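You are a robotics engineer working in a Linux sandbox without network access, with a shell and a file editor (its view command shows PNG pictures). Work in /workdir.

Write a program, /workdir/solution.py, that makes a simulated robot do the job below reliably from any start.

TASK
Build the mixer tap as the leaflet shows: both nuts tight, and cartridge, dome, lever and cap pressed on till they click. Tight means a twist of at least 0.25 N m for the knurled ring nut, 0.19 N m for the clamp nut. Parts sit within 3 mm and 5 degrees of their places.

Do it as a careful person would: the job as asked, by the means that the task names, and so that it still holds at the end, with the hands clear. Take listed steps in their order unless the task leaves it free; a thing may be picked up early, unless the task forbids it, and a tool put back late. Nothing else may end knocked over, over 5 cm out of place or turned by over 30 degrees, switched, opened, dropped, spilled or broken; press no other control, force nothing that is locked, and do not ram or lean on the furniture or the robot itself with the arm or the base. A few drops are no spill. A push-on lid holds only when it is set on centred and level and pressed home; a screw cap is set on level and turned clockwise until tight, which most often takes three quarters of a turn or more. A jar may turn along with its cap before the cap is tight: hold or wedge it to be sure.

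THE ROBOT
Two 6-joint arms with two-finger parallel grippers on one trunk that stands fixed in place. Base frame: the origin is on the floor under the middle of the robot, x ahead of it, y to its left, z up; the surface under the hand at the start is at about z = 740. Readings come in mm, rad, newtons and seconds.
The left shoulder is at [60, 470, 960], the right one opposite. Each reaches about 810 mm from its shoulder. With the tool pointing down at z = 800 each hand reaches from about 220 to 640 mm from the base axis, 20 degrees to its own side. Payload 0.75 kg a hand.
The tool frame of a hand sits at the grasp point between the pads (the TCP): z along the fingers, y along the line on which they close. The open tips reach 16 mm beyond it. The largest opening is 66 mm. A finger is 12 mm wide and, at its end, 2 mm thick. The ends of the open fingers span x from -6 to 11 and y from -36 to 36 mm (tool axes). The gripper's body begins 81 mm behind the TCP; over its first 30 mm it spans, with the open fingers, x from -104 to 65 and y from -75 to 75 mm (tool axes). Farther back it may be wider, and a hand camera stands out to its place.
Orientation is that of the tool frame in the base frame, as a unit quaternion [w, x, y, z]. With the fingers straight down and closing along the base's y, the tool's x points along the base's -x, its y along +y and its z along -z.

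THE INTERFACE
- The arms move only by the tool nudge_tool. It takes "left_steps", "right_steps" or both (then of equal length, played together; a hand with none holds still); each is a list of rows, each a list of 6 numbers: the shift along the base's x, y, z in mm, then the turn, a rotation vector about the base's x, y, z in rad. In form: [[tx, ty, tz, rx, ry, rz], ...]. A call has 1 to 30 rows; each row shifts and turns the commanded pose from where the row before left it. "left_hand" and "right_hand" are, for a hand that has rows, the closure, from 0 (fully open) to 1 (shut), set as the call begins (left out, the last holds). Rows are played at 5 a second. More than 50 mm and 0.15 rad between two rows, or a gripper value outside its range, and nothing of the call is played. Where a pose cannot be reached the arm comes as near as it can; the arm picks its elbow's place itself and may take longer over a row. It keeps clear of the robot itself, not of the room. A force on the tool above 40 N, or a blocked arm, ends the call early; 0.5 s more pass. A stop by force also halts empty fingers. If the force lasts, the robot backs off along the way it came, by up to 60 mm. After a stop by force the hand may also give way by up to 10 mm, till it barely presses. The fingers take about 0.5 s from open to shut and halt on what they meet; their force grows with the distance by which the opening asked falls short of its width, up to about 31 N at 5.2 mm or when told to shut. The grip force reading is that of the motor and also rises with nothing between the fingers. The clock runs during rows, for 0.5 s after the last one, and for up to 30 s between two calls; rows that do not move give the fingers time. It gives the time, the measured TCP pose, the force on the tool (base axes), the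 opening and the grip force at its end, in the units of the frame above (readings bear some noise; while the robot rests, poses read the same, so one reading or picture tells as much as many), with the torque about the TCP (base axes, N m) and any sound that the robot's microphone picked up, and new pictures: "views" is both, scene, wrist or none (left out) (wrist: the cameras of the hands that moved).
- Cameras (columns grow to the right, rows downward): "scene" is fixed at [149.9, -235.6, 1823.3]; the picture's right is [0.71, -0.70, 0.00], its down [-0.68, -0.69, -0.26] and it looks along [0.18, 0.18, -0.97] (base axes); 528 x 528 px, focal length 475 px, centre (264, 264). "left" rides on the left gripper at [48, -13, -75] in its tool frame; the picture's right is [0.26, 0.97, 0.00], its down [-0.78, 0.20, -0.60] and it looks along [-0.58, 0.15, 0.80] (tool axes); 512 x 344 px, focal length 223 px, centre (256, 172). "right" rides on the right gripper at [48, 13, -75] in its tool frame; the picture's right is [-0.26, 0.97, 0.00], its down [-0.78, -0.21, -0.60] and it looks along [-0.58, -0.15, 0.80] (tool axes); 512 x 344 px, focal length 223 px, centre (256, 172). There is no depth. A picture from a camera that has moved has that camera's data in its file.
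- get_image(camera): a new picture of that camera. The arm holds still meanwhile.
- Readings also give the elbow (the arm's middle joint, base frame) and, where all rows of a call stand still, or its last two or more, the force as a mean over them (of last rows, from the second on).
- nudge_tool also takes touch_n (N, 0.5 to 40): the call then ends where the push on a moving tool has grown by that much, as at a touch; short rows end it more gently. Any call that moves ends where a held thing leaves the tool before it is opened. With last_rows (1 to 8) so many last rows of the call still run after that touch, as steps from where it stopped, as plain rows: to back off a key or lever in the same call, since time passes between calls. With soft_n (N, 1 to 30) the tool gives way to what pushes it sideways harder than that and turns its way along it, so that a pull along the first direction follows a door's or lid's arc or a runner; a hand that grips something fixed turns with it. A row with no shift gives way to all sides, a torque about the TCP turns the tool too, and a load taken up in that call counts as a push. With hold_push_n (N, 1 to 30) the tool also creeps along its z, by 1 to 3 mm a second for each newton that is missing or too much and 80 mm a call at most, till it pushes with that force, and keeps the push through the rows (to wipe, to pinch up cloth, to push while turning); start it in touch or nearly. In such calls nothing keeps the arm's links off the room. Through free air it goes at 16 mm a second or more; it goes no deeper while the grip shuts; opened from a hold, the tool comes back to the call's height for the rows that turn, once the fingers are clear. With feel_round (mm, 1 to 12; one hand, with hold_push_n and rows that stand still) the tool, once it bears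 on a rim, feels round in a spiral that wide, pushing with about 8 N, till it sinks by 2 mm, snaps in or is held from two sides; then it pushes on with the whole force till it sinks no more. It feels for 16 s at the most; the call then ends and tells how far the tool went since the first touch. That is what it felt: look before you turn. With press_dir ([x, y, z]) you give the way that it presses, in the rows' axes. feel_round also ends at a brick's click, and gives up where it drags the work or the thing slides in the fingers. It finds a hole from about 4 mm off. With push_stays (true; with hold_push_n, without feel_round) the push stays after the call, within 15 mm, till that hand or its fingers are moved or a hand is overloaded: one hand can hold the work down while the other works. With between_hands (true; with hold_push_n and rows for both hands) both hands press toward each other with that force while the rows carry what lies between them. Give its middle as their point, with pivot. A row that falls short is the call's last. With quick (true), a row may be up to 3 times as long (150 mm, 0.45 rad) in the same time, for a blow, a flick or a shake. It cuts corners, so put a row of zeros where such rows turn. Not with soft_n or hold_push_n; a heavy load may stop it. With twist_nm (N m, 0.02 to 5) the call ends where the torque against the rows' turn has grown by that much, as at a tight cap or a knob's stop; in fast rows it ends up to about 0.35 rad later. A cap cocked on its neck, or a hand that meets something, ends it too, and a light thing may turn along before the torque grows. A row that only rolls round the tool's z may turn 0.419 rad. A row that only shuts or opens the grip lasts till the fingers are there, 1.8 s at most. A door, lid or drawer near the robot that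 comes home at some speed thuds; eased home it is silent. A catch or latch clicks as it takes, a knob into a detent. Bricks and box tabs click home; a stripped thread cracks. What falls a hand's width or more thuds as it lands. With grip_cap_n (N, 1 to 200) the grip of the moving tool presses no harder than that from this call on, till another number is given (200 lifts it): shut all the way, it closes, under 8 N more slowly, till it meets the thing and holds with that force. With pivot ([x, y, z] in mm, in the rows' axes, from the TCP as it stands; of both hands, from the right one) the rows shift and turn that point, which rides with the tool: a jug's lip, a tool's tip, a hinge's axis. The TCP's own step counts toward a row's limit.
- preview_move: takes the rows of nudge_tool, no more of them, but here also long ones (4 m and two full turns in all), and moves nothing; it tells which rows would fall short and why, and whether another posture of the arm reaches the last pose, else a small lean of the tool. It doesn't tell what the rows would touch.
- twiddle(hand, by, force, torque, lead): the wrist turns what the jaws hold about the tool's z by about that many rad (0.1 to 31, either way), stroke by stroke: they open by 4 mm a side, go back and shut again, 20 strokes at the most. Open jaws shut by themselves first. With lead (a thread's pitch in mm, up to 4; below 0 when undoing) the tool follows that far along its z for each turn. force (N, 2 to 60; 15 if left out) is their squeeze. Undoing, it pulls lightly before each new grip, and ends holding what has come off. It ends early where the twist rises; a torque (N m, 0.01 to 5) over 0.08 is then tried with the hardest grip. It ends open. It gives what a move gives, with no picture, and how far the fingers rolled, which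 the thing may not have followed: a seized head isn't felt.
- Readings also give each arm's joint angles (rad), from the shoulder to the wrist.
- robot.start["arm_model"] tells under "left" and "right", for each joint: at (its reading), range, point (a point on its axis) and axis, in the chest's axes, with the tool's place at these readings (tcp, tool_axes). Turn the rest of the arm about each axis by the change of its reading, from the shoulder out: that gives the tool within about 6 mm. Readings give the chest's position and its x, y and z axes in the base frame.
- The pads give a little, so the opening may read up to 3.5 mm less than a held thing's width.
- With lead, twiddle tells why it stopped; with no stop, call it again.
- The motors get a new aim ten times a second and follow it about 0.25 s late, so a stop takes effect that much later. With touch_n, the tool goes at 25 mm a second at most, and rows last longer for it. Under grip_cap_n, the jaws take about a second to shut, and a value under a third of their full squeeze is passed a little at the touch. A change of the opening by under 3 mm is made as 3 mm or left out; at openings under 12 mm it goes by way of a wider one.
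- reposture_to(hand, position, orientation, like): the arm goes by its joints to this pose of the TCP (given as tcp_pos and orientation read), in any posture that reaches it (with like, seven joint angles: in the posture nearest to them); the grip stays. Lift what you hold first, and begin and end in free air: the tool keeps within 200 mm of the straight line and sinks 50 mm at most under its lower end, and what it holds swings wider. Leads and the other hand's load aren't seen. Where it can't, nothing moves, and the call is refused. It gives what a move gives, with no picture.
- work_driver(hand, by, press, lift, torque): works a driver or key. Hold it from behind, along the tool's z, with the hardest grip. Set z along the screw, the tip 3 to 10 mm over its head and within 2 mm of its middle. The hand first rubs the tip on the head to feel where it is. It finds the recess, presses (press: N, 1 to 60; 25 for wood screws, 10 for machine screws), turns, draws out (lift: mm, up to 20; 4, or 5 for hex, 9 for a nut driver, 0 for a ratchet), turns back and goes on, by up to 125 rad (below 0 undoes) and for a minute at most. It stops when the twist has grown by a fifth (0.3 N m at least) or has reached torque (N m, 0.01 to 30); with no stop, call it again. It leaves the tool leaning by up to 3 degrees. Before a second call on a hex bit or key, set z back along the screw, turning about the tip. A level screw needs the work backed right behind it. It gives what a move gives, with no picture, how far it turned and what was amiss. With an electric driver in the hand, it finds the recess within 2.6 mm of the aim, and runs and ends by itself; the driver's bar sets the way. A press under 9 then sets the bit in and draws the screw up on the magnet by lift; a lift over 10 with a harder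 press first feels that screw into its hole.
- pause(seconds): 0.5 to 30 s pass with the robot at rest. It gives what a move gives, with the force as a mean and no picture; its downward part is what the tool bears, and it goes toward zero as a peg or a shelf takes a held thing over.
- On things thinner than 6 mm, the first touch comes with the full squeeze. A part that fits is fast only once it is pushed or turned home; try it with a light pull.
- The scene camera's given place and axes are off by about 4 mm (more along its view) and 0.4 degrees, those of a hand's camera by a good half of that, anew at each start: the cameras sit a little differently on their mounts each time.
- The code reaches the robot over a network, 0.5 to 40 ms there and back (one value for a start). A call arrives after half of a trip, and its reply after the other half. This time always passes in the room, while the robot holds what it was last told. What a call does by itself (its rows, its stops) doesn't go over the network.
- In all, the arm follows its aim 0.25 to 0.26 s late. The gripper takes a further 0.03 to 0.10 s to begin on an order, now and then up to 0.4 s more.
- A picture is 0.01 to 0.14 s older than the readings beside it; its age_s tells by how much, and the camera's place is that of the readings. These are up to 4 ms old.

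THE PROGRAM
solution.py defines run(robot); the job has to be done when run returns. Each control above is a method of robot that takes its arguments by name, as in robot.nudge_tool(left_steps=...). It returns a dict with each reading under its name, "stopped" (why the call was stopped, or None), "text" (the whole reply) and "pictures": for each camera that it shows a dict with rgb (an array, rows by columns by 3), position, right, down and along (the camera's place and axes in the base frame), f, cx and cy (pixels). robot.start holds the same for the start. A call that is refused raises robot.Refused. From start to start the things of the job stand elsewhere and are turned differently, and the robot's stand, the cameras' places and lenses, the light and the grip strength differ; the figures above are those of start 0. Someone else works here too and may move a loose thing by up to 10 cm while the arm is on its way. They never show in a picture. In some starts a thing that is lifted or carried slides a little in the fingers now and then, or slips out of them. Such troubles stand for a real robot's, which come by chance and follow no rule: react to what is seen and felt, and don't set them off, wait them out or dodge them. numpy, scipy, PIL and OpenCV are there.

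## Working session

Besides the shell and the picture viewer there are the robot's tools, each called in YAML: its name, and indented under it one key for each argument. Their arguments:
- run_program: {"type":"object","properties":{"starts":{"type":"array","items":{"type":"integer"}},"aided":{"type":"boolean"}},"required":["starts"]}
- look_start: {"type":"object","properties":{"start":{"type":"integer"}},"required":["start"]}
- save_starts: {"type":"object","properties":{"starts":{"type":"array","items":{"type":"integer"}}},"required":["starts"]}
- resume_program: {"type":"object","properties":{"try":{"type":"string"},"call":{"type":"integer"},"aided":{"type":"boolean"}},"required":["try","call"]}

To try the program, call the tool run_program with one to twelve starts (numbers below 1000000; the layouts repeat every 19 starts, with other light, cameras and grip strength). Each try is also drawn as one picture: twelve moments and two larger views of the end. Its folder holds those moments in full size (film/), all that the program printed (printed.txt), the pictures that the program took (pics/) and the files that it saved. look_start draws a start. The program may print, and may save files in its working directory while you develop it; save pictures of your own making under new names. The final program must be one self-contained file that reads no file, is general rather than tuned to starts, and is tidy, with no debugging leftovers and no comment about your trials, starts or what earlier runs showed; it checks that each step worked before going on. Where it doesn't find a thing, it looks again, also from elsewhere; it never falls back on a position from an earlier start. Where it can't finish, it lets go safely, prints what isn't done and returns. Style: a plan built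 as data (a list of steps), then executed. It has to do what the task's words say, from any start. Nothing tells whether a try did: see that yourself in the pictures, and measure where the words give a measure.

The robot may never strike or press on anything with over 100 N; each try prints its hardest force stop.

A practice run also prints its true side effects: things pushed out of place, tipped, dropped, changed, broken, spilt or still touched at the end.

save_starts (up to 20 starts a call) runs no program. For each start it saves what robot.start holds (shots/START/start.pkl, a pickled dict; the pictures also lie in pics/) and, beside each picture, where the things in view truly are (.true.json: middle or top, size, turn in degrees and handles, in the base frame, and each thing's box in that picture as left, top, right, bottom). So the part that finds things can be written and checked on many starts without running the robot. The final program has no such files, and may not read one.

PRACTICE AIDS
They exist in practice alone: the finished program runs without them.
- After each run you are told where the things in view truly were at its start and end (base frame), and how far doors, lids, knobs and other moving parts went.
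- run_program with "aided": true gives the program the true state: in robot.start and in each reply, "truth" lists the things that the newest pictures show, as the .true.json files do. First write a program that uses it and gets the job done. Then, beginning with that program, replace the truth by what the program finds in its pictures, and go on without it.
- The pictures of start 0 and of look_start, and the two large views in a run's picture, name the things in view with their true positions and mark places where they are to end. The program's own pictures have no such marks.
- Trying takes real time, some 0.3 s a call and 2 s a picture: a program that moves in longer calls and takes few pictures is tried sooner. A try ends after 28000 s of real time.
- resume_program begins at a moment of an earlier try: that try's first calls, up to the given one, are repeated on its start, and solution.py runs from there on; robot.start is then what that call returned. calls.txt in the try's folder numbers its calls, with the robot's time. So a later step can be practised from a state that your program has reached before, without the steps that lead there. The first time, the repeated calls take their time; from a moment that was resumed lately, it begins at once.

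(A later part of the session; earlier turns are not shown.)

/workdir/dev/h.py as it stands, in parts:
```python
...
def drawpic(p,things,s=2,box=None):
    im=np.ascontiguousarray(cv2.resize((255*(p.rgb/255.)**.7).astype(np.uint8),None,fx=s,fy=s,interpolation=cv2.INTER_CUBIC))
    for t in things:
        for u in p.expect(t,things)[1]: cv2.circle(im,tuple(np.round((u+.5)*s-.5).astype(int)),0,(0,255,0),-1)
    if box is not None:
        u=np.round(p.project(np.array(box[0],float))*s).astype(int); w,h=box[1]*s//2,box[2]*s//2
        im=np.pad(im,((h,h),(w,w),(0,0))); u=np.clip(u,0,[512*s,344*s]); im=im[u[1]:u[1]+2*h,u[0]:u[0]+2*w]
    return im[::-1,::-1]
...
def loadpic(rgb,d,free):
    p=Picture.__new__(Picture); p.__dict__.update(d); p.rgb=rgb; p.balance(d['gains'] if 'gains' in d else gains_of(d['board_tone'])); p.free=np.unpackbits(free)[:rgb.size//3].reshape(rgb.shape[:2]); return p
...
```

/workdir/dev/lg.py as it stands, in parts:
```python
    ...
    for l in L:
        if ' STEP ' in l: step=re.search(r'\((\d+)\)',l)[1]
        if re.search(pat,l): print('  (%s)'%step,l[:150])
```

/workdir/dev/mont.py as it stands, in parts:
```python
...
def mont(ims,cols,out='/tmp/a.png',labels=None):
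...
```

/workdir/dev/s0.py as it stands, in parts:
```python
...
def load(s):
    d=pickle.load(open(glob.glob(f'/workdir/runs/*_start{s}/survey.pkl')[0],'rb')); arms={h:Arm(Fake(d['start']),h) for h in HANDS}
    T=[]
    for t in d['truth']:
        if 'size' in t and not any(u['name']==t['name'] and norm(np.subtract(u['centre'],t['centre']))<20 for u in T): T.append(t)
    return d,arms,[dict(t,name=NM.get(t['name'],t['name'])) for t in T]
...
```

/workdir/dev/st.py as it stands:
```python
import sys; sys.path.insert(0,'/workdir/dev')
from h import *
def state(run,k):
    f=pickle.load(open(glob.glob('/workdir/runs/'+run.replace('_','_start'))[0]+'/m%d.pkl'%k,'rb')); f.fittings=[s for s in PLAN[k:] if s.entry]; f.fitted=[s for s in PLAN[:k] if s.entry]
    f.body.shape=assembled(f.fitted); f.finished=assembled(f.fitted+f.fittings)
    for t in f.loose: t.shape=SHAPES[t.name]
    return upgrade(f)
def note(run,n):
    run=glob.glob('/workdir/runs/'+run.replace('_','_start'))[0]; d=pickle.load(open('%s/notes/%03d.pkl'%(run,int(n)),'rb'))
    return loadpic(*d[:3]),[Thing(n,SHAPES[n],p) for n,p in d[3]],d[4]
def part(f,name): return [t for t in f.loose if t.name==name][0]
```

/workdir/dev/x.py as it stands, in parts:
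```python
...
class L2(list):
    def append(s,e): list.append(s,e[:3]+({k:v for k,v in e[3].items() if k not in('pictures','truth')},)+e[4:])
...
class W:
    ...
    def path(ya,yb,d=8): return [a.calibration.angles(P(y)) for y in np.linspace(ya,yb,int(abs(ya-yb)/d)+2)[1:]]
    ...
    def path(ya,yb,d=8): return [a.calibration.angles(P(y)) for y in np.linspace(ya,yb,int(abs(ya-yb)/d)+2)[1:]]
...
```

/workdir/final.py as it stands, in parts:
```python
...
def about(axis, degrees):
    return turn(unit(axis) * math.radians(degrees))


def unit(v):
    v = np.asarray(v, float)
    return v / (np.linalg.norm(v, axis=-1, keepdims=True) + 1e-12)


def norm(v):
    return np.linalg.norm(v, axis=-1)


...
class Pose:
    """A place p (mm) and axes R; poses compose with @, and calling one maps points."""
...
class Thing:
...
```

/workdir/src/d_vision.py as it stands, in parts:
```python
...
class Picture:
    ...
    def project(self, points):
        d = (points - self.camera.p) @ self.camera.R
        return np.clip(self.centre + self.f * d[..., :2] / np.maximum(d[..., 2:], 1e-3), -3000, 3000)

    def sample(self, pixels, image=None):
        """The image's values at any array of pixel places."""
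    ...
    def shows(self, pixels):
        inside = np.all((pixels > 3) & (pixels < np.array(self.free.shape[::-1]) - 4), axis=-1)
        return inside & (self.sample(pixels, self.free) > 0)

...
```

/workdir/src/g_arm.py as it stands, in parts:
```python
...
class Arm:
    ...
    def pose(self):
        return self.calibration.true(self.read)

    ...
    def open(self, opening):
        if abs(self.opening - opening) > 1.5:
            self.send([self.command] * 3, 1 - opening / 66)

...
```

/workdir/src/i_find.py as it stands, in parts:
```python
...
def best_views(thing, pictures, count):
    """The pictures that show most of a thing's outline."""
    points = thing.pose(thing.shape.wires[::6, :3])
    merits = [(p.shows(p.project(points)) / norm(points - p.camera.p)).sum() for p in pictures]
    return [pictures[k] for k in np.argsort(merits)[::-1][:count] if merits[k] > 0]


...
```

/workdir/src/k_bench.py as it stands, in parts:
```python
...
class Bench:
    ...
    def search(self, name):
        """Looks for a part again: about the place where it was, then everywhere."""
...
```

View /tmp/a.png

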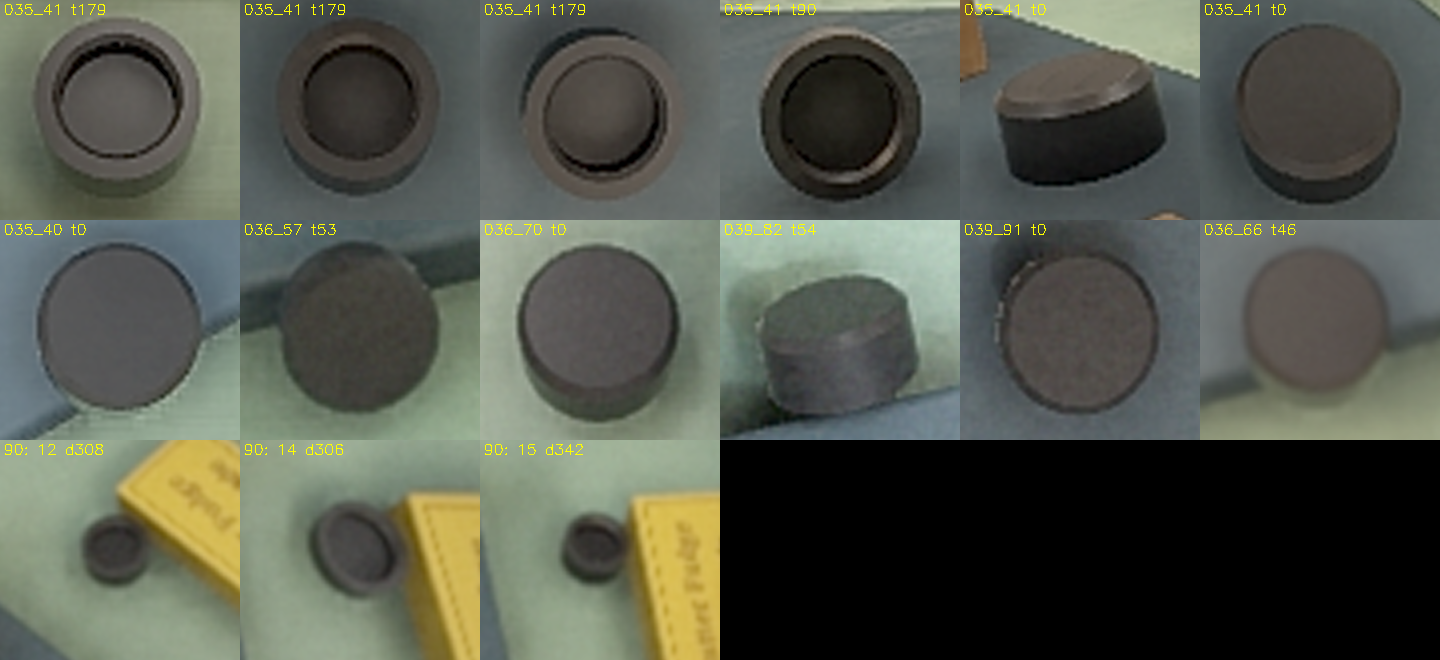

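```bash
cd /tmp/w; export OMP_NUM_THREADS=1 OPENBLAS_NUM_THREADS=1; cat > c2.py <<'E'
import sys,re; sys.path.insert(0,'/workdir/dev')
from st import *
def groove(thing,p):
    eye=thing.pose.inv(p.camera.p); top=eye[2]>5
    ways=np.array([about(Z,k)@X for k in range(0,360,15)])
    pts=ways[:,None]*np.arange(6,11.1,0.5)[:,None]+Z*10.4*top
    px=p.project(thing.pose(pts)); light=np.log(p.sample(px).sum(-1)+10)
    d=light[:,7:10].mean(1)-light[:,:6].min(1)
    return top,abs(unit(eye)[2]),np.median(d),p.shows(px).mean(),norm(eye)
for l in os.popen('grep -H "see cap\|load cap" /workdir/runs/03[5-9]*/log.txt'):
    r=re.search(r'runs/(\d+)_start(\d+)',l); n=re.search(r'#(\d+)',l).group(1); run=r.group(1)+'_'+r.group(2)
    p,th,T=note(run,n); tt=re.search(r'\] t(\d+)',l)
    print(run,n,l.split()[1],'truth',tt and tt.group(1),'top %d cos %.2f groove %.3f shown %.1f d %d'%groove(th[0],p))
for run,P in (('039_start90',[517.5,-480.2,740]),('039_start83',[519.6,-462,740])):
  pics=[loadpic(*d) for d in pickle.load(open('/workdir/runs/'+run+'/notes/001.pkl','rb'))]
  t=Thing('cap',SHAPES['cap'],Pose(P)); v=best_views(t,pics,5); print(fit(t,v,(3,3,.1,.1,.1,1)),t.pose.p)
  for p in v: print(run,'top %d cos %.2f groove %.3f shown %.1f d %d'%groove(t,p))
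E
python3 c2.py
```

```text
035_40 91 see truth 0 top 1 cos 0.98 groove -0.012 shown 1.0 d 143
035_40 92 load truth 0 top 1 cos 0.94 groove 0.030 shown 0.8 d 104
035_41 76 see truth 180 top 0 cos 0.93 groove 0.826 shown 1.0 d 132
035_41 77 load truth 180 top 0 cos 0.88 groove 0.928 shown 0.8 d 98
035_41 78 see truth 180 top 0 cos 0.95 groove 0.776 shown 1.0 d 137
035_41 79 see truth 180 top 0 cos 0.96 groove 0.653 shown 1.0 d 137
035_41 80 load truth 91 top 0 cos 0.98 groove 0.969 shown 0.8 d 100
035_41 81 see truth 90 top 0 cos 0.97 groove 0.923 shown 1.0 d 138
035_41 82 see truth 90 top 1 cos 0.34 groove 0.223 shown 1.0 d 143
035_41 83 load truth 1 top 1 cos 0.24 groove -0.013 shown 0.8 d 101
035_41 84 see truth 0 top 1 cos 0.36 groove -0.010 shown 1.0 d 142
035_41 85 see truth 0 top 1 cos 0.91 groove 0.012 shown 1.0 d 142
035_41 86 load truth 0 top 1 cos 0.85 groove -0.009 shown 0.8 d 105
036_57 67 see truth 51 top 1 cos 0.92 groove 0.021 shown 1.0 d 146
036_57 68 load truth 3 top 1 cos 0.97 groove -0.053 shown 0.9 d 109
036_57 69 see truth 0 top 1 cos 0.93 groove -0.042 shown 1.0 d 146
036_57 70 see truth 0 top 1 cos 0.90 groove -0.025 shown 1.0 d 142
036_57 71 load truth 0 top 1 cos 0.84 groove 0.018 shown 0.9 d 106
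036_61 70 see truth 0 top 1 cos 0.90 groove -0.017 shown 1.0 d 145
036_61 71 load truth 0 top 1 cos 0.84 groove 0.017 shown 0.8 d 107
036_66 83 see truth 0 top 1 cos 0.99 groove 0.101 shown 1.0 d 151
036_66 85 see truth 0 top 1 cos 0.87 groove 0.023 shown 1.0 d 164
036_66 86 load truth 46 top 1 cos 0.95 groove -0.033 shown 0.9 d 111
036_66 87 see truth 0 top 1 cos 0.91 groove -0.057 shown 1.0 d 162
036_66 88 see truth 0 top 1 cos 1.00 groove -0.042 shown 1.0 d 155
036_66 89 load truth 7 top 1 cos 0.98 groove -0.005 shown 0.9 d 111
036_67 78 see truth 0 top 1 cos 0.91 groove 0.033 shown 1.0 d 140
036_67 79 load truth 0 top 1 cos 0.84 groove 0.083 shown 0.9 d 103
036_68 85 see truth 0 top 1 cos 0.99 groove -0.011 shown 1.0 d 144
036_68 86 load truth 1 top 1 cos 0.97 groove 0.011 shown 0.9 d 105
036_69 66 see truth 0 top 1 cos 0.94 groove 0.013 shown 1.0 d 143
036_69 67 load truth 0 top 1 cos 0.89 groove 0.015 shown 0.8 d 105
036_70 22 see truth 0 top 1 cos 0.95 groove 0.029 shown 1.0 d 143
036_70 23 load truth 0 top 1 cos 0.88 groove -0.074 shown 0.8 d 106
036_70 24 see truth 0 top 1 cos 0.93 groove -0.061 shown 1.0 d 145
036_70 93 see truth 0 top 1 cos 0.84 groove 0.040 shown 1.0 d 145
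036_70 94 load truth 1 top 1 cos 0.75 groove 0.048 shown 0.8 d 107
039_77 69 see truth 0 top 1 cos 0.90 groove 0.002 shown 1.0 d 147
039_77 70 load truth 0 top 1 cos 0.83 groove 0.034 shown 0.8 d 108
039_81 76 see truth 0 top 1 cos 0.94 groove 0.011 shown 1.0 d 139
039_81 77 load truth 0 top 1 cos 0.89 groove 0.040 shown 0.8 d 99
039_82 86 see truth 49 top 1 cos 0.38 groove 0.094 shown 1.0 d 146
039_82 87 load truth 5 top 1 cos 0.35 groove -0.080 shown 0.8 d 105
039_82 88 see truth 0 top 1 cos 0.47 groove 0.014 shown 1.0 d 151
039_82 89 see truth 0 top 1 cos 1.00 groove -0.016 shown 1.0 d 148
039_82 90 load truth 0 top 1 cos 0.99 groove -0.009 shown 0.9 d 113
039_84 80 see truth 0 top 1 cos 0.91 groove -0.015 shown 1.0 d 148
039_84 81 load truth 0 top 1 cos 0.84 groove -0.018 shown 0.7 d 113
039_91 80 see truth 0 top 1 cos 0.99 groove -0.036 shown 1.0 d 146
039_91 81 load truth 0 top 1 cos 0.99 groove 0.009 shown 0.9 d 109
039_92 88 see truth 0 top 1 cos 0.99 groove -0.024 shown 1.0 d 152
039_92 89 load truth 0 top 1 cos 0.97 groove -0.020 shown 0.9 d 115
039_93 68 see truth 0 top 1 cos 0.94 groove -0.016 shown 1.0 d 139
039_93 69 load truth 0 top 1 cos 0.89 groove 0.028 shown 0.8 d 102
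039_94 84 see truth 0 top 1 cos 0.99 groove 0.013 shown 1.0 d 145
039_94 85 load truth 0 top 1 cos 0.97 groove 0.044 shown 0.9 d 107
0.6053891766015327 [ 517.5 -480.2  740. ]
039_start90 top 1 cos 0.90 groove 0.415 shown 1.0 d 311
039_start90 top 1 cos 0.89 groove 0.365 shown 1.0 d 313
039_start90 top 1 cos 0.80 groove 0.450 shown 1.0 d 347
039_start90 top 1 cos 0.46 groove 0.282 shown 1.0 d 596
039_start90 top 1 cos 0.43 groove 0.301 shown 1.0 d 628
0.251580907080794 [ 523.1 -465.9  740. ]
039_start83 top 1 cos 0.95 groove 0.179 shown 1.0 d 293
039_start83 top 1 cos 0.95 groove 0.113 shown 1.0 d 295
039_start83 top 1 cos 0.86 groove 0.168 shown 1.0 d 323
039_start83 top 1 cos 0.79 groove 0.054 shown 1.0 d 355
039_start83 top 1 cos 0.67 groove 0.702 shown 1.0 d 419/tmp/w/c2.py:10: SyntaxWarning: invalid escape sequence '\|'
  for l in os.popen('grep -H "see cap\|load cap" /workdir/runs/03[5-9]*/log.txt'):
```

```bash
cd /tmp/w; export OMP_NUM_THREADS=1 OPENBLAS_NUM_THREADS=1; head -3 /workdir/runs/039_start83/log.txt; cat > c3.py <<'E'
import sys,re; sys.path.insert(0,'/workdir/dev')
from st import *
f=state('039_83',1)
pics=[loadpic(*d) for d in pickle.load(open('/workdir/runs/039_start83/notes/001.pkl','rb'))]
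ims=[]
for P in ([519.6,-462,740],[516,-457,740],[518,-460,740]):
    t=Thing('cap',SHAPES['cap'],Pose(P)); v=best_views(t,pics,5); print(fit(t,v,(3,3,.1,.1,.1,1),others=[f.board]),t.pose.p)
for p in v: ims.append(drawpic(p,[t,f.board],5,(t.centre,60,55)))
t=Thing('cap',SHAPES['cap'],Pose([518,-460,740])); print(fit(t,v[:4],(5,5,5,.1,.1,1),(8,6,4,3,2),others=[f.board]),t.pose.p)
for p in v: ims.append(drawpic(p,[t,f.board],5,(t.centre,60,55)))
mont(ims,5)
E
python3 c3.py
```

```text
0.0 STEP find the parts (0) cpu 0 calls 0
44.5 calibrated left 10 0.73 [0.7 0.3 0.0 -1.5 0.0 -1.5] [4.3 -12.3 0.9] [496.8 -110.3 756.0] 
90.4 calibrated right 11 0.64 [0.3 -0.4 -0.3 -0.4 1.0 1.0] [9.5 -13.2 -1.6] [496.9 -110.9 756.0] 
0.5209021860239643 [ 523.7 -468.   740. ]
0.15913633350558656 [ 518.9 -458.5  740. ]
0.3132649459070413 [ 522.2 -465.2  740. ]
0.6616826276326836 [ 523.6 -468.8  740.2]
```

View /tmp/a.png

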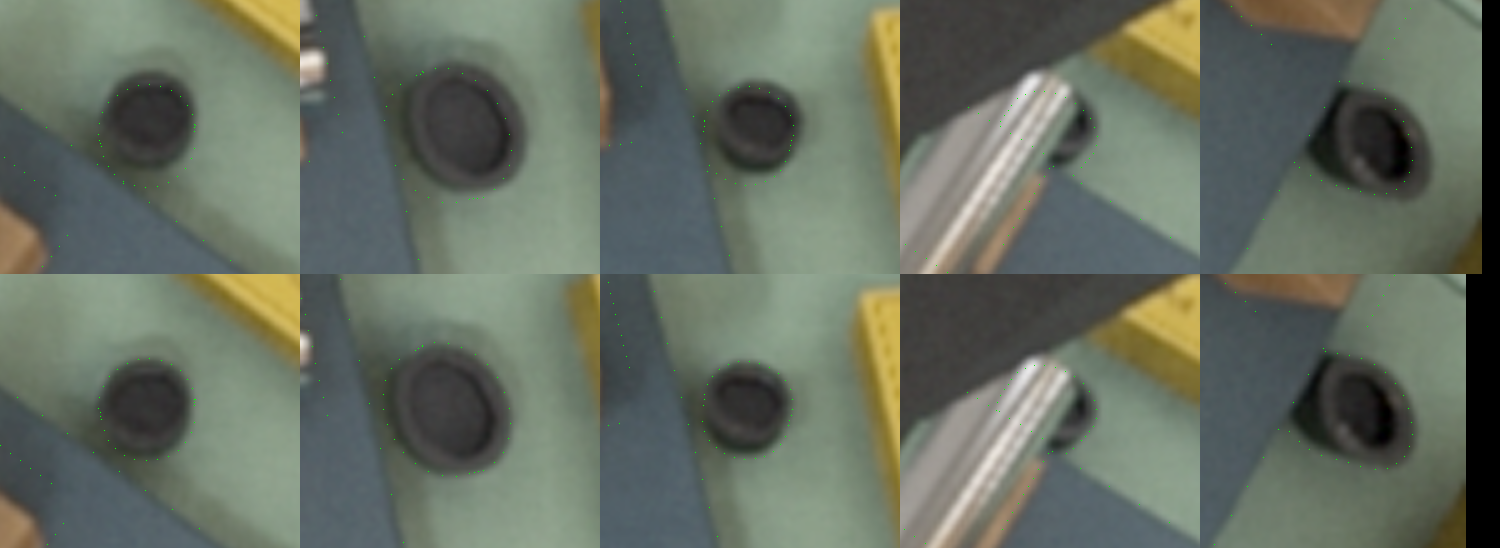

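```bash
cd /workdir; grep -H "jump" runs/039*/log.txt | cut -c10-160; grep -H -c "" runs/041_start91/trace.txt; grep -h -o "F\[.*\] w[0-9]* .\+" runs/04[01]*/trace.txt | cut -d' ' -f5- | sort | uniq -c | sort -rn | head
```

```text
start81/log.txt:162.5    jump [0.5 -0.0 0.1 2.4 0.4 -1.8] [0.2 0.2 0.2 0.2 0.2 0.2] 
start81/log.txt:984.4    jump [-0.0 1.0 1.0 0.1 -1.3 0.0] [0.2 0.2 0.2 0.2 0.2 0.2] 
start83/log.txt:998.0    jump [0.1 0.6 -1.5 0.1 1.2 0.1] [0.2 0.2 0.2 0.2 0.2 0.2] 
start90/log.txt:579.4    jump [-0.1 -0.6 1.4 0.1 -1.0 0.1] [0.2 0.2 0.2 0.2 0.2 0.2] 
start91/log.txt:172.5    jump [-0.0 -0.2 0.2 1.0 0.1 -1.2] [0.2 0.2 0.2 0.2 0.2 0.2] 
start91/log.txt:174.4    jump [0.1 -0.0 2.3 -0.4 -6.9 0.6] [0.2 2.8 3.1 0.2 0.9 0.2] 
start91/log.txt:177.9    jump [2.4 -1.7 0.2 -0.1 -0.3 -0.2] [1.5 0.2 0.2 0.3 0.2 0.3] 
start91/log.txt:1041.7    jump [-0.0 1.3 0.2 0.1 0.5 -0.2] [0.2 0.2 0.2 0.2 0.2 0.2] 
start91/log.txt:1390.2    jump [0.3 -0.1 0.2 2.0 0.0 -2.3] [0.2 0.2 0.2 0.2 0.2 0.2] 
start91/log.txt:1395.2    jump [0.0 0.1 -0.3 -1.4 -0.7 2.3] [0.2 0.2 0.2 0.2 0.2 0.2] 
start92/log.txt:36.5    jump [0.2 1.1 -2.0 -0.2 1.1 -0.1] [0.2 0.2 0.3 0.2 0.2 0.2] 
start92/log.txt:285.7    jump [0.5 0.5 -2.1 -0.1 0.9 0.0] [0.2 0.2 0.2 0.2 0.2 0.2] 
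start92/log.txt:880.9    jump [0.0 0.9 -1.6 0.0 0.9 0.3] [0.2 0.2 0.2 0.2 0.2 0.2] 
start92/log.txt:1383.6    jump [-0.1 -0.9 1.4 0.1 -1.1 -0.4] [0.2 0.2 0.2 0.2 0.2 0.2] 
start94/log.txt:246.7    jump [0.1 0.5 -1.7 -0.1 1.1 0.3] [0.2 0.2 0.2 0.2 0.2 0.2] 
start94/log.txt:760.6    jump [-0.1 0.9 -1.8 0.1 0.9 0.2] [0.2 0.2 0.2 0.2 0.2 0.2] 
start94/log.txt:761.5    jump [0.1 0.6 1.6 -0.1 -0.9 -0.0] [0.2 0.2 0.2 0.2 0.2 0.2] 
runs/041_start91/trace.txt:11
      1 stopped in row 3 (right hand): the torque grew by the amount asked; the commanded pose is now the measured one
```

```bash
cd /workdir; head -30 runs/040_start94/trace.txt | cut -c1-230; grep -n "" runs/039_start94/log.txt | sed -n '/STEP tighten the ring/,/STEP set the cartridge/p' | cut -c1-150
```

```text
629.5 r follow<go<travel n15 [418.4 -35.6 935.8] sp28 miss [1.1 -0.7 -5.2] dq [-0.1 0.7 -0.2 -0.1 0.1 -0.2] lead [-0.0 -0.6 -1.3 0.1 0.6 0.1] off [-2.2 -1.0 -4.3] F[-6.8 -7.9 -1.5] w66 
630.2 r look<view<<genexpr> n1 [418.4 -35.6 935.7] sp28  lead [-0.0 -0.6 -1.3 0.1 0.6 0.1] off [-2.2 -1.0 -4.3] F[-6.5 -8.8 -0.9] w66 
633.9 r follow<go<travel n15 [461.8 -74.3 944.5] sp28 miss [0.2 1.1 3.5] dq [0.1 -0.4 0.1 0.1 -0.3 0.0] lead [-0.3 -1.2 -2.8 0.4 1.9 -0.4] off [-2.2 -1.0 -4.3] F[15.1 13.6 1.7] w66 
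634.6 r look<view<<genexpr> n1 [461.7 -74.4 944.7] sp28  lead [-0.3 -1.2 -2.9 0.4 1.9 -0.4] off [-2.2 -1.0 -4.4] F[13.3 13.1 1.3] w66 
637.2 r follow<go<travel n9 [494.3 -29.5 927.7] sp12 miss [2.0 0.3 -4.3] dq [-0.2 1.0 -1.1 0.1 0.4 -0.3] lead [0.0 -0.6 -1.9 0.4 0.9 0.2] off [-2.2 -1.0 -4.4] F[6.8 6.3 3.2] w66 
638.0 r look<tighten<do n1 [494.2 -29.4 927.6] sp12  lead [0.0 -0.6 -1.9 0.4 1.0 0.2] off [-2.1 -1.1 -4.3] F[6.4 6.5 3.2] w66 
640.5 r follow<go<approach n9 [487.0 -32.9 894.9] sp45 miss [-2.3 -0.7 1.0] dq [0.1 -0.5 0.8 -0.0 -0.2 -0.0] lead [-0.1 -0.2 -2.0 0.2 0.7 -0.0] off [-2.1 -1.1 -4.3] F[-6.8 -7.9 0.8] w66 
641.4 r follow<settle<approach n2 [489.5 -31.0 893.7] sp43 miss [0.4 1.3 0.0] dq [0.0 0.5 -1.0 0.2 0.7 0.1] lead [-0.1 -0.8 -1.0 0.0 -0.1 -0.2] off [-2.1 -1.1 -4.3] F[-8.6 -9.5 -0.5] w66 
642.4 r follow<settle<approach n2 [489.3 -32.3 892.8] sp44 miss [0.0 -0.2 -0.7] dq [0.0 -0.0 0.2 -0.1 -0.2 -0.1] lead [-0.1 -0.8 -1.2 0.2 0.8 -0.0] off [-2.0 -1.1 -4.3] F[2.4 2.0 1.7] w66 
643.7 r follow<go<move n4 [492.1 -28.3 885.0] sp43 miss [0.3 2.0 2.7] dq [0.1 -0.2 -0.0 -0.0 -0.4 0.3] lead [-0.3 -0.3 -1.7 0.5 0.7 -0.7] off [-2.0 -1.1 -4.3] F[-1.0 -0.8 2.6] w66 
644.7 r follow<settle<approach n2 [491.8 -31.0 880.8] sp44 miss [0.3 -0.6 -1.6] dq [-0.0 0.2 -0.1 -0.2 0.1 0.0] lead [-0.3 -0.5 -1.1 0.3 0.7 -0.2] off [-2.1 -1.1 -4.3] F[-0.8 -0.8 1.5] w66 
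645.6 r follow<settle<approach n2 [492.0 -29.5 881.9] sp43 miss [0.1 0.6 0.1] dq [-0.0 0.1 -0.2 0.1 0.1 -0.0] lead [-0.3 -0.6 -1.5 0.4 0.5 -0.2] off [-2.1 -1.1 -4.3] F[-10.1 -8.6 0.0] w66 
648.9 r follow<go<tighten n8 [494.3 -32.1 882.5] sp14 miss [-0.2 -1.0 0.2] dq [-0.1 -0.1 0.1 -0.0 0.2 0.2] lead [-0.2 0.5 -3.4 0.4 1.8 -0.1] off [-2.0 -1.1 -4.3] F[-13.6 -10.4 -1.3] w66 
649.9 r follow<settle<tighten n2 [495.6 -31.0 881.3] sp14 miss [1.2 0.2 -1.3] dq [-0.0 0.3 -0.4 -0.1 0.0 -0.2] lead [-0.2 0.1 -3.0 0.5 1.6 0.2] off [-2.0 -1.1 -4.3] F[3.1 1.9 0.8] w66 
650.9 r follow<settle<tighten n2 [494.4 -31.3 881.2] sp14 miss [-0.1 -0.2 -0.2] dq [0.0 -0.1 0.2 -0.1 -0.1 -0.1] lead [-0.2 0.2 -3.2 0.5 2.1 0.2] off [-2.0 -1.1 -4.3] F[4.3 3.1 2.1] w66 
652.6 r shut<tighten<do n5 [494.5 -31.4 881.1] sp14  lead [-0.1 0.2 -3.2 0.3 2.0 0.1] off [-2.0 -1.1 -4.3] F[11.9 9.2 7.0] w54 
657.6 r follow<turn_nut<tighten n22 [491.1 -27.8 880.8] sp11 miss [-0.2 -0.0 -1.5] dq [-0.0 -0.1 0.4 0.1 -0.4 -0.1] lead [0.1 -0.1 -2.7 -0.3 1.3 -0.2] off [-2.0 -1.1 -4.3] F[-10.8 -12.4 -0.3] w54 
658.5 r relax<tighten<do n2 [491.3 -27.7 880.8] sp11  lead [-0.1 -1.1 -1.7 -0.0 0.6 -0.6] off [-2.0 -1.1 -4.3] F[11.6 14.4 3.9] w54 
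659.9 r open<tighten<do n3 [491.4 -27.1 880.3] sp11  lead [-0.1 -1.2 -1.7 -0.1 0.7 -0.5] off [-2.0 -1.1 -4.3] F[8.8 10.4 1.2] w66 
660.6 r look<tighten<do n1 [491.4 -27.1 880.3] sp11  lead [-0.1 -1.2 -1.7 -0.1 0.7 -0.5] off [-2.0 -1.1 -4.3] F[9.1 9.6 1.5] w66 
666.0 r follow<go<tighten n13 [493.7 -30.0 881.6] sp14 miss [-0.4 0.7 -0.1] dq [0.0 0.1 -0.1 0.2 0.0 0.0] lead [-0.2 0.4 -3.4 0.3 2.0 0.0] off [-2.0 -1.1 -4.3] F[-14.6 -11.2 -0.6] w66 
667.7 r shut<tighten<do n5 [494.2 -30.1 881.9] sp14  lead [-0.2 0.1 -2.8 0.4 1.6 -0.1] off [-2.0 -1.1 -4.3] F[-13.3 -11.3 0.3] w55 
673.5 r follow<turn_nut<tighten n22 [492.1 -28.1 881.7] sp10 miss [1.0 -0.7 -0.1] dq [-0.1 0.2 -0.3 -0.0 0.2 -0.8] lead [0.1 -0.3 -2.0 -0.3 0.8 0.6] off [-2.0 -1.1 -4.3] F[-12.0 -15.3 0.8] w55 
674.4 r relax<tighten<do n2 [492.0 -28.1 881.9] sp9  lead [-0.0 -1.4 -1.2 -0.3 0.2 -0.5] off [-2.0 -1.1 -4.3] F[-11.6 -15.9 -6.2] w55 
675.8 r open<tighten<do n3 [492.5 -27.3 881.2] sp10  lead [-0.1 -1.2 -1.7 -0.2 0.9 -0.2] off [-2.0 -1.1 -4.3] F[9.8 12.7 0.7] w66 
676.5 r look<tighten<do n1 [492.5 -27.4 881.2] sp10  lead [-0.1 -1.2 -1.8 -0.2 0.9 -0.2] off [-2.0 -1.1 -4.3] F[8.2 10.2 -0.1] w66 
681.7 r follow<go<tighten n12 [493.3 -28.9 881.2] sp8 miss [-0.4 0.9 0.2] dq [0.1 0.6 -1.2 -0.1 0.9 0.1] lead [-0.4 -0.0 -2.6 0.5 1.3 -0.2] off [-2.0 -1.1 -4.3] F[-13.2 -11.7 -1.7] w66 
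682.6 r follow<settle<tighten n2 [494.8 -30.1 880.1] sp9 miss [1.0 -0.6 -1.0] dq [-0.0 -0.1 0.4 -0.2 -0.5 -0.1] lead [-0.3 0.1 -3.0 0.4 1.8 0.3] off [-1.8 -1.0 -4.3] F[5.5 4.9 2.9] w66 
683.6 r follow<settle<tighten n2 [493.7 -29.4 877.9] sp9 miss [0.0 0.3 -2.3] dq [0.0 0.0 0.4 0.0 -0.5 0.4] lead [-0.4 0.1 -3.4 0.5 2.1 -0.1] off [-1.8 -1.0 -4.3] F[7.7 5.9 1.5] w66 
684.5 r follow<settle<tighten n2 [493.3 -29.7 877.8] sp9 miss [-0.2 -0.2 -3.2] dq [0.0 -0.0 0.6 0.0 -0.5 0.0] lead [-0.4 0.1 -3.9 0.5 2.4 -0.1] off [-1.8 -1.0 -4.3] F[-10.6 -8.0 -1.8] w66 
135:625.6 STEP tighten the ring nut (10) cpu 72 calls 332
136:634.8 body 0.78 plate 126.09 [-0.0 0.1 -0.0] 0.32 #44 T[492.0 -48.0 820.0] t0 y-90
137:638.4 body 0.68 plate 34.95 [0.3 -0.0 -0.0] 0.32 #45 T[492.0 -48.0 820.0] t0 y-90
138:655.1 turn 186 slant 15.11 twist 0.01 0.12 [-11.2 -14.3 0.1] 
139:658.2 body 0.72 plate 41.00 [-0.6 0.2 -0.0] 0.23 #46 T[492.0 -48.0 820.0] t0 y-90
140:673.2 turn 294 slant 10.04 twist 0.04 0.10 [-13.3 -14.3 0.7] 
141:676.3 body 0.73 plate 45.96 [0.2 0.2 -0.0] 0.26 #47 T[492.0 -48.0 820.0] t0 y-90
142:690.8 turn 420 slant 14.99 twist -0.01 0.11 [-11.5 -14.1 -0.2] 
143:693.6 body 0.71 plate 40.00 [0.1 -0.3 -0.0] 0.25 #48 T[492.0 -48.0 820.0] t0 y-90
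144:707.7 turn 528 slant 10.04 twist 0.01 0.09 [-11.9 -12.8 1.0] 
145:710.7 body 0.71 plate 43.00 [-0.1 -0.1 -0.0] 0.24 #49 T[492.0 -48.0 820.0] t0 y-90
146:722.5 turn 636 slant 10.05 twist 0.00 0.09 [-11.4 -13.5 -0.1] 
147:725.6 body 0.72 plate 43.00 [-0.0 0.2 -0.0] 0.33 #50 T[492.0 -48.0 820.0] t0 y-90
148:737.8 turn 744 slant 10.06 twist -0.02 0.05 [-11.6 -13.0 1.1] 
149:740.9 body 0.65 plate 44.00 [-0.5 -0.0 -0.0] -0.04 #51 T[492.0 -48.0 820.0] t0 y-90
150:752.7 turn 852 slant 10.04 twist 0.04 0.12 [-10.3 -12.2 -0.1] 
151:755.7 body 0.65 plate 43.00 [0.5 -0.4 -0.0] 0.25 #52 T[491.0 -48.0 820.0] t0 y-90
152:760.6    jump [-0.1 0.9 -1.8 0.1 0.9 0.2] [0.2 0.2 0.2 0.2 0.2 0.2] 
153:761.5    jump [0.1 0.6 1.6 -0.1 -0.9 -0.0] [0.2 0.2 0.2 0.2 0.2 0.2] 
154:771.7 turn 960 slant 8.99 twist 0.02 0.09 [-11.3 -13.3 -9.0] 
155:774.7 body 0.66 plate 41.00 [-0.6 -0.1 -0.0] 0.56 #53 T[491.0 -49.0 820.0] t0 y-90
156:786.7 turn 1068 slant 10.15 twist 0.04 0.09 [-9.5 -11.4 -0.4] 
157:789.8 body 0.66 plate 45.00 [0.1 -0.1 0.0] 0.33 #54 T[491.0 -49.0 820.0] t0 y-90
158:804.5 turn 1176 slant 9.92 twist 0.07 0.13 [-11.7 -13.5 0.4] 
159:807.5 body 0.58 plate 45.00 [-0.1 0.2 -0.0] 0.26 #55 T[491.0 -49.0 820.0] t0 y-90
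160:815.7    !! stopped in row 4 (right hand): the torque grew by the amount asked; the commanded pose is now the measured one 
161:817.1 careful 1200 twist 0.27 0.30 [-0.4 -0.3 -4.9] 
162:818.4 careful 1203 twist 0.37 0.36 [14.1 12.3 1.9] 
163:819.8 careful 1206 twist 0.41 0.42 [14.1 11.7 1.3] 
164:821.1 careful 1209 twist 0.44 0.46 [14.1 12.4 1.2] 
165:822.5 careful 1212 twist 0.50 0.50 [14.2 12.0 0.8] 
166:827.4 STEP set the cartridge in (11) cpu 76 calls 430
```

```bash
cd /workdir; export OMP_NUM_THREADS=1 OPENBLAS_NUM_THREADS=1; cat > /tmp/w/y1.py <<'E'
import sys,re; sys.path.insert(0,'/workdir/dev')
from st import *
for run in sorted(glob.glob('/workdir/runs/03[69]_*')):
    L=open(run+'/log.txt').read().split('\n'); r=run.split('/')[-1].replace('_start','_'); step=None; out=[]; last=None
    for l in L:
        if 'STEP' in l: step=int(re.search(r'\((\d+)\)',l).group(1))
        m=re.search(r'#(\d+)',l)
        if m and step in (9,10,11,13) and (' body ' in l or 'on tap' in l):
            T=note(r,m.group(1))[2]; s=[t for t in T if t['name']=='spout']; b=[t for t in T if t['name']=='body']
            if s and b:
                d=np.array(s[0]['centre'])-b[0]['centre']; v='%d:%.0f/%.0f'%(step,s[0]['yaw']-b[0]['yaw'],-d[1])
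                if 'on tap' in l: v+='(vis %s)'%l.split('#')[0].split()[-1]
                if v!=last: out.append(v)
                last=v
    tight=[l.split()[2] for l in L if 'careful' in l]
    print(r,' '.join(out),tight[:1],tight[-1:])
E
python3 /tmp/w/y1.py; python3 -c "
import sys; sys.path.insert(0,'/workdir/dev')
from st import *
print(note('039_93',45)[2][:3])"
```

```text
036_57 9:0/-0 9:0/-0(vis 0.38) 10:0/-0 10:-1/-1 11:-2/-2 13:-2/-2 ['1110'] ['1098']
036_58  [] []
036_61 9:0/-0 9:0/-0(vis 0.14) 10:0/-0 10:-2/-2 11:-2/-2 13:-2/-2 ['1098'] ['1098']
036_62  [] []
036_63  [] []
036_64  [] []
036_65 9:0/-0 9:0/-0(vis 0.66) 10:0/-0 10:-1/-1 11:-2/-2 13:-2/-2 ['1098'] ['1098']
036_66 9:0/-0 9:0/-0(vis 0.32) 10:0/-0 10:0/-1 10:0/-2 10:-1/-3 10:-1/-5 11:-2/-5 13:-2/-5 ['1128'] ['1152']
036_67 9:-2/-3 9:-2/-3(vis -1.74) 9:0/-0 9:0/-0(vis 0.39) 10:0/-0 10:-1/-2 11:-2/-3 13:-2/-3 ['1104'] ['1092']
036_68 9:0/3 9:0/3(vis 0.12) 10:0/3 10:-1/2 10:-2/1 11:-2/-0 13:-2/-0 ['1098'] ['1092']
036_69 9:0/-1 9:0/-1(vis 0.03) 10:0/-1 10:-1/-2 11:-2/-3 13:-2/-3 ['1146'] ['1104']
036_70 9:0/1 9:0/1(vis 0.27) 10:0/1 10:0/2 10:-1/1 10:-1/-0 10:-2/-0 11:-2/-0 13:-2/-1 ['1092'] ['1092']
039_77 9:0/-0 9:0/-0(vis -0.40) 9:1/1 9:1/1(vis 0.46) 10:1/1 10:0/-0 10:-1/-1 11:-2/-2 13:-2/-2 ['1101'] ['1110']
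039_81 9:7/11 9:7/11(vis 7.56) 9:1/2 9:1/2(vis 0.78) 10:1/2 10:1/1 10:-1/-1 11:-1/-2 13:-1/-2 ['1107'] ['1110']
039_82 9:1/2 9:1/2(vis 0.49) 10:1/2 10:1/1 10:0/1 10:0/-0 10:-1/-1 10:-2/-2 11:-2/-2 13:-2/-2 ['1113'] ['1089']
039_83 9:1/1 9:1/1(vis 0.47) 10:1/1 10:0/1 10:0/-0 10:-1/-1 11:-2/-3 13:-2/-3 ['1101'] ['1092']
039_84 9:0/-0 9:0/-0(vis -0.15) 9:1/2 9:1/2(vis 0.77) 10:1/2 10:1/1 10:-1/-0 11:-1/-1 13:-1/-1 ['1095'] ['1095']
039_90 9:0/-0 9:0/-0(vis -0.32) 9:1/1 9:1/1(vis 0.40) 10:1/1 10:0/-0 10:0/-2 10:-1/-3 ['1098'] ['1101']
039_91 9:-12/-17 9:-12/-17(vis -11.44) 9:0/1 9:0/1(vis 0.01) 10:0/1 10:0/-0 10:-1/-1 10:-1/-2 10:-2/-2 10:-2/-3 11:-2/-3 13:-2/-3 ['1092'] ['1104']
039_92 9:0/-0 9:0/-0(vis -0.13) 9:1/1 9:1/1(vis 0.58) 10:1/1 10:0/-0 10:-1/-1 10:-1/-2 10:-2/-3 11:-2/-3 13:-2/-3 ['1092'] ['1104']
039_93 9:0/-1 9:0/-1(vis 0.09) 9:0/-0 9:0/-0(vis -0.14) 9:1/1 9:1/1(vis 0.49) 10:1/1 10:0/-0 10:-1/-2 11:-2/-2 13:-2/-2 ['1092'] ['1095']
039_94 9:0/-0 9:0/-0(vis 0.13) 9:1/1 9:1/1(vis 1.87) 10:1/1 10:0/1 10:0/-0 10:-1/-1 10:251/-82 10:250/-82 10:250/-81 11:250/-81 13:250/-81 ['1200'] ['1086']
[{'name': 'base seal', 'centre': [492.0, -149.0, 772.0], 'size': [56.0, 56.0, 5.0], 'yaw': -111.0, 'tilt': 0, 'foot_top_z': [770.0, 775.0]}, {'name': 'base ring', 'centre': [491.0, -149.0, 781.0], 'size': [59.0, 59.0, 12.0], 'yaw': -118.0, 'tilt': 0, 'foot_top_z': [775.0, 787.0]}, {'name': 'slide ring', 'centre': [491.0, -149.0, 790.0], 'size': [55.0, 55.0, 7.0], 'yaw': -120.0, 'tilt': 0, 'foot_top_z': [787.0, 794.0]}]
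```

```bash
cd /workdir; ls runs/037_start66 runs/038_start66; head -c 1800 runs/038_start66/printed.txt; echo; head -c 1500 runs/037_start66/printed.txt; grep -rh -i "short\|as near\|could not\|cannot" runs/0*/printed.txt | cut -c1-220 | sed 's/[0-9.]\+/N/g' | sort | uniq -c | sort -rn | head
```

```text
runs/037_start66:
calls.txt
film
film.png
pics
printed.txt
solution.py

runs/038_start66:
calls.txt
film
film.png
pics
printed.txt
pv.pkl
solution.py

[251, -121, 760] 0 -15 {'text': 'every row is in reach', 'every row is in reach': ''}
[251, -121, 760] 60 0 {'text': 'every row is in reach', 'every row is in reach': ''}
[251, -121, 760] 60 15 {'text': 'every row is in reach', 'every row is in reach': ''}
[200, -50, 760] 60 0 {'text': "right hand would fall short: row 2 (row 2: the arm would meet the robot's body; short by 84.0 mm and 0.0 rad; no clear posture reaches the last pose from here)", 'right hand would fall short': "row 2 (row 2: the arm would meet the robot's body; short by 84.0 mm and 0.0 rad; no clear posture reaches the last pose from here)"}
[150, -50, 760] 60 0 {'text': "right hand would fall short: row 2 (row 2: the arm would meet the robot's body; short by 86.0 mm and 0.0 rad; no clear posture reaches the last pose from here)", 'right hand would fall short': "row 2 (row 2: the arm would meet the robot's body; short by 86.0 mm and 0.0 rad; no clear posture reaches the last pose from here)"}
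[300, -50, 760] 0 20 {'text': 'every row is in reach', 'every row is in reach': ''}
      4 fit the spout: the spout could not be set ready
      2 [N, -N, N] N N {'text': "right hand would fall short: row N (row N: the arm would meet the robot's body; short by N mm and N rad; no clear posture reaches the last pose from here)", 'right hand would fall shor
      1 stand the cartridge up, so that it cannot roll: there is no way to take hold of the cartridge
```

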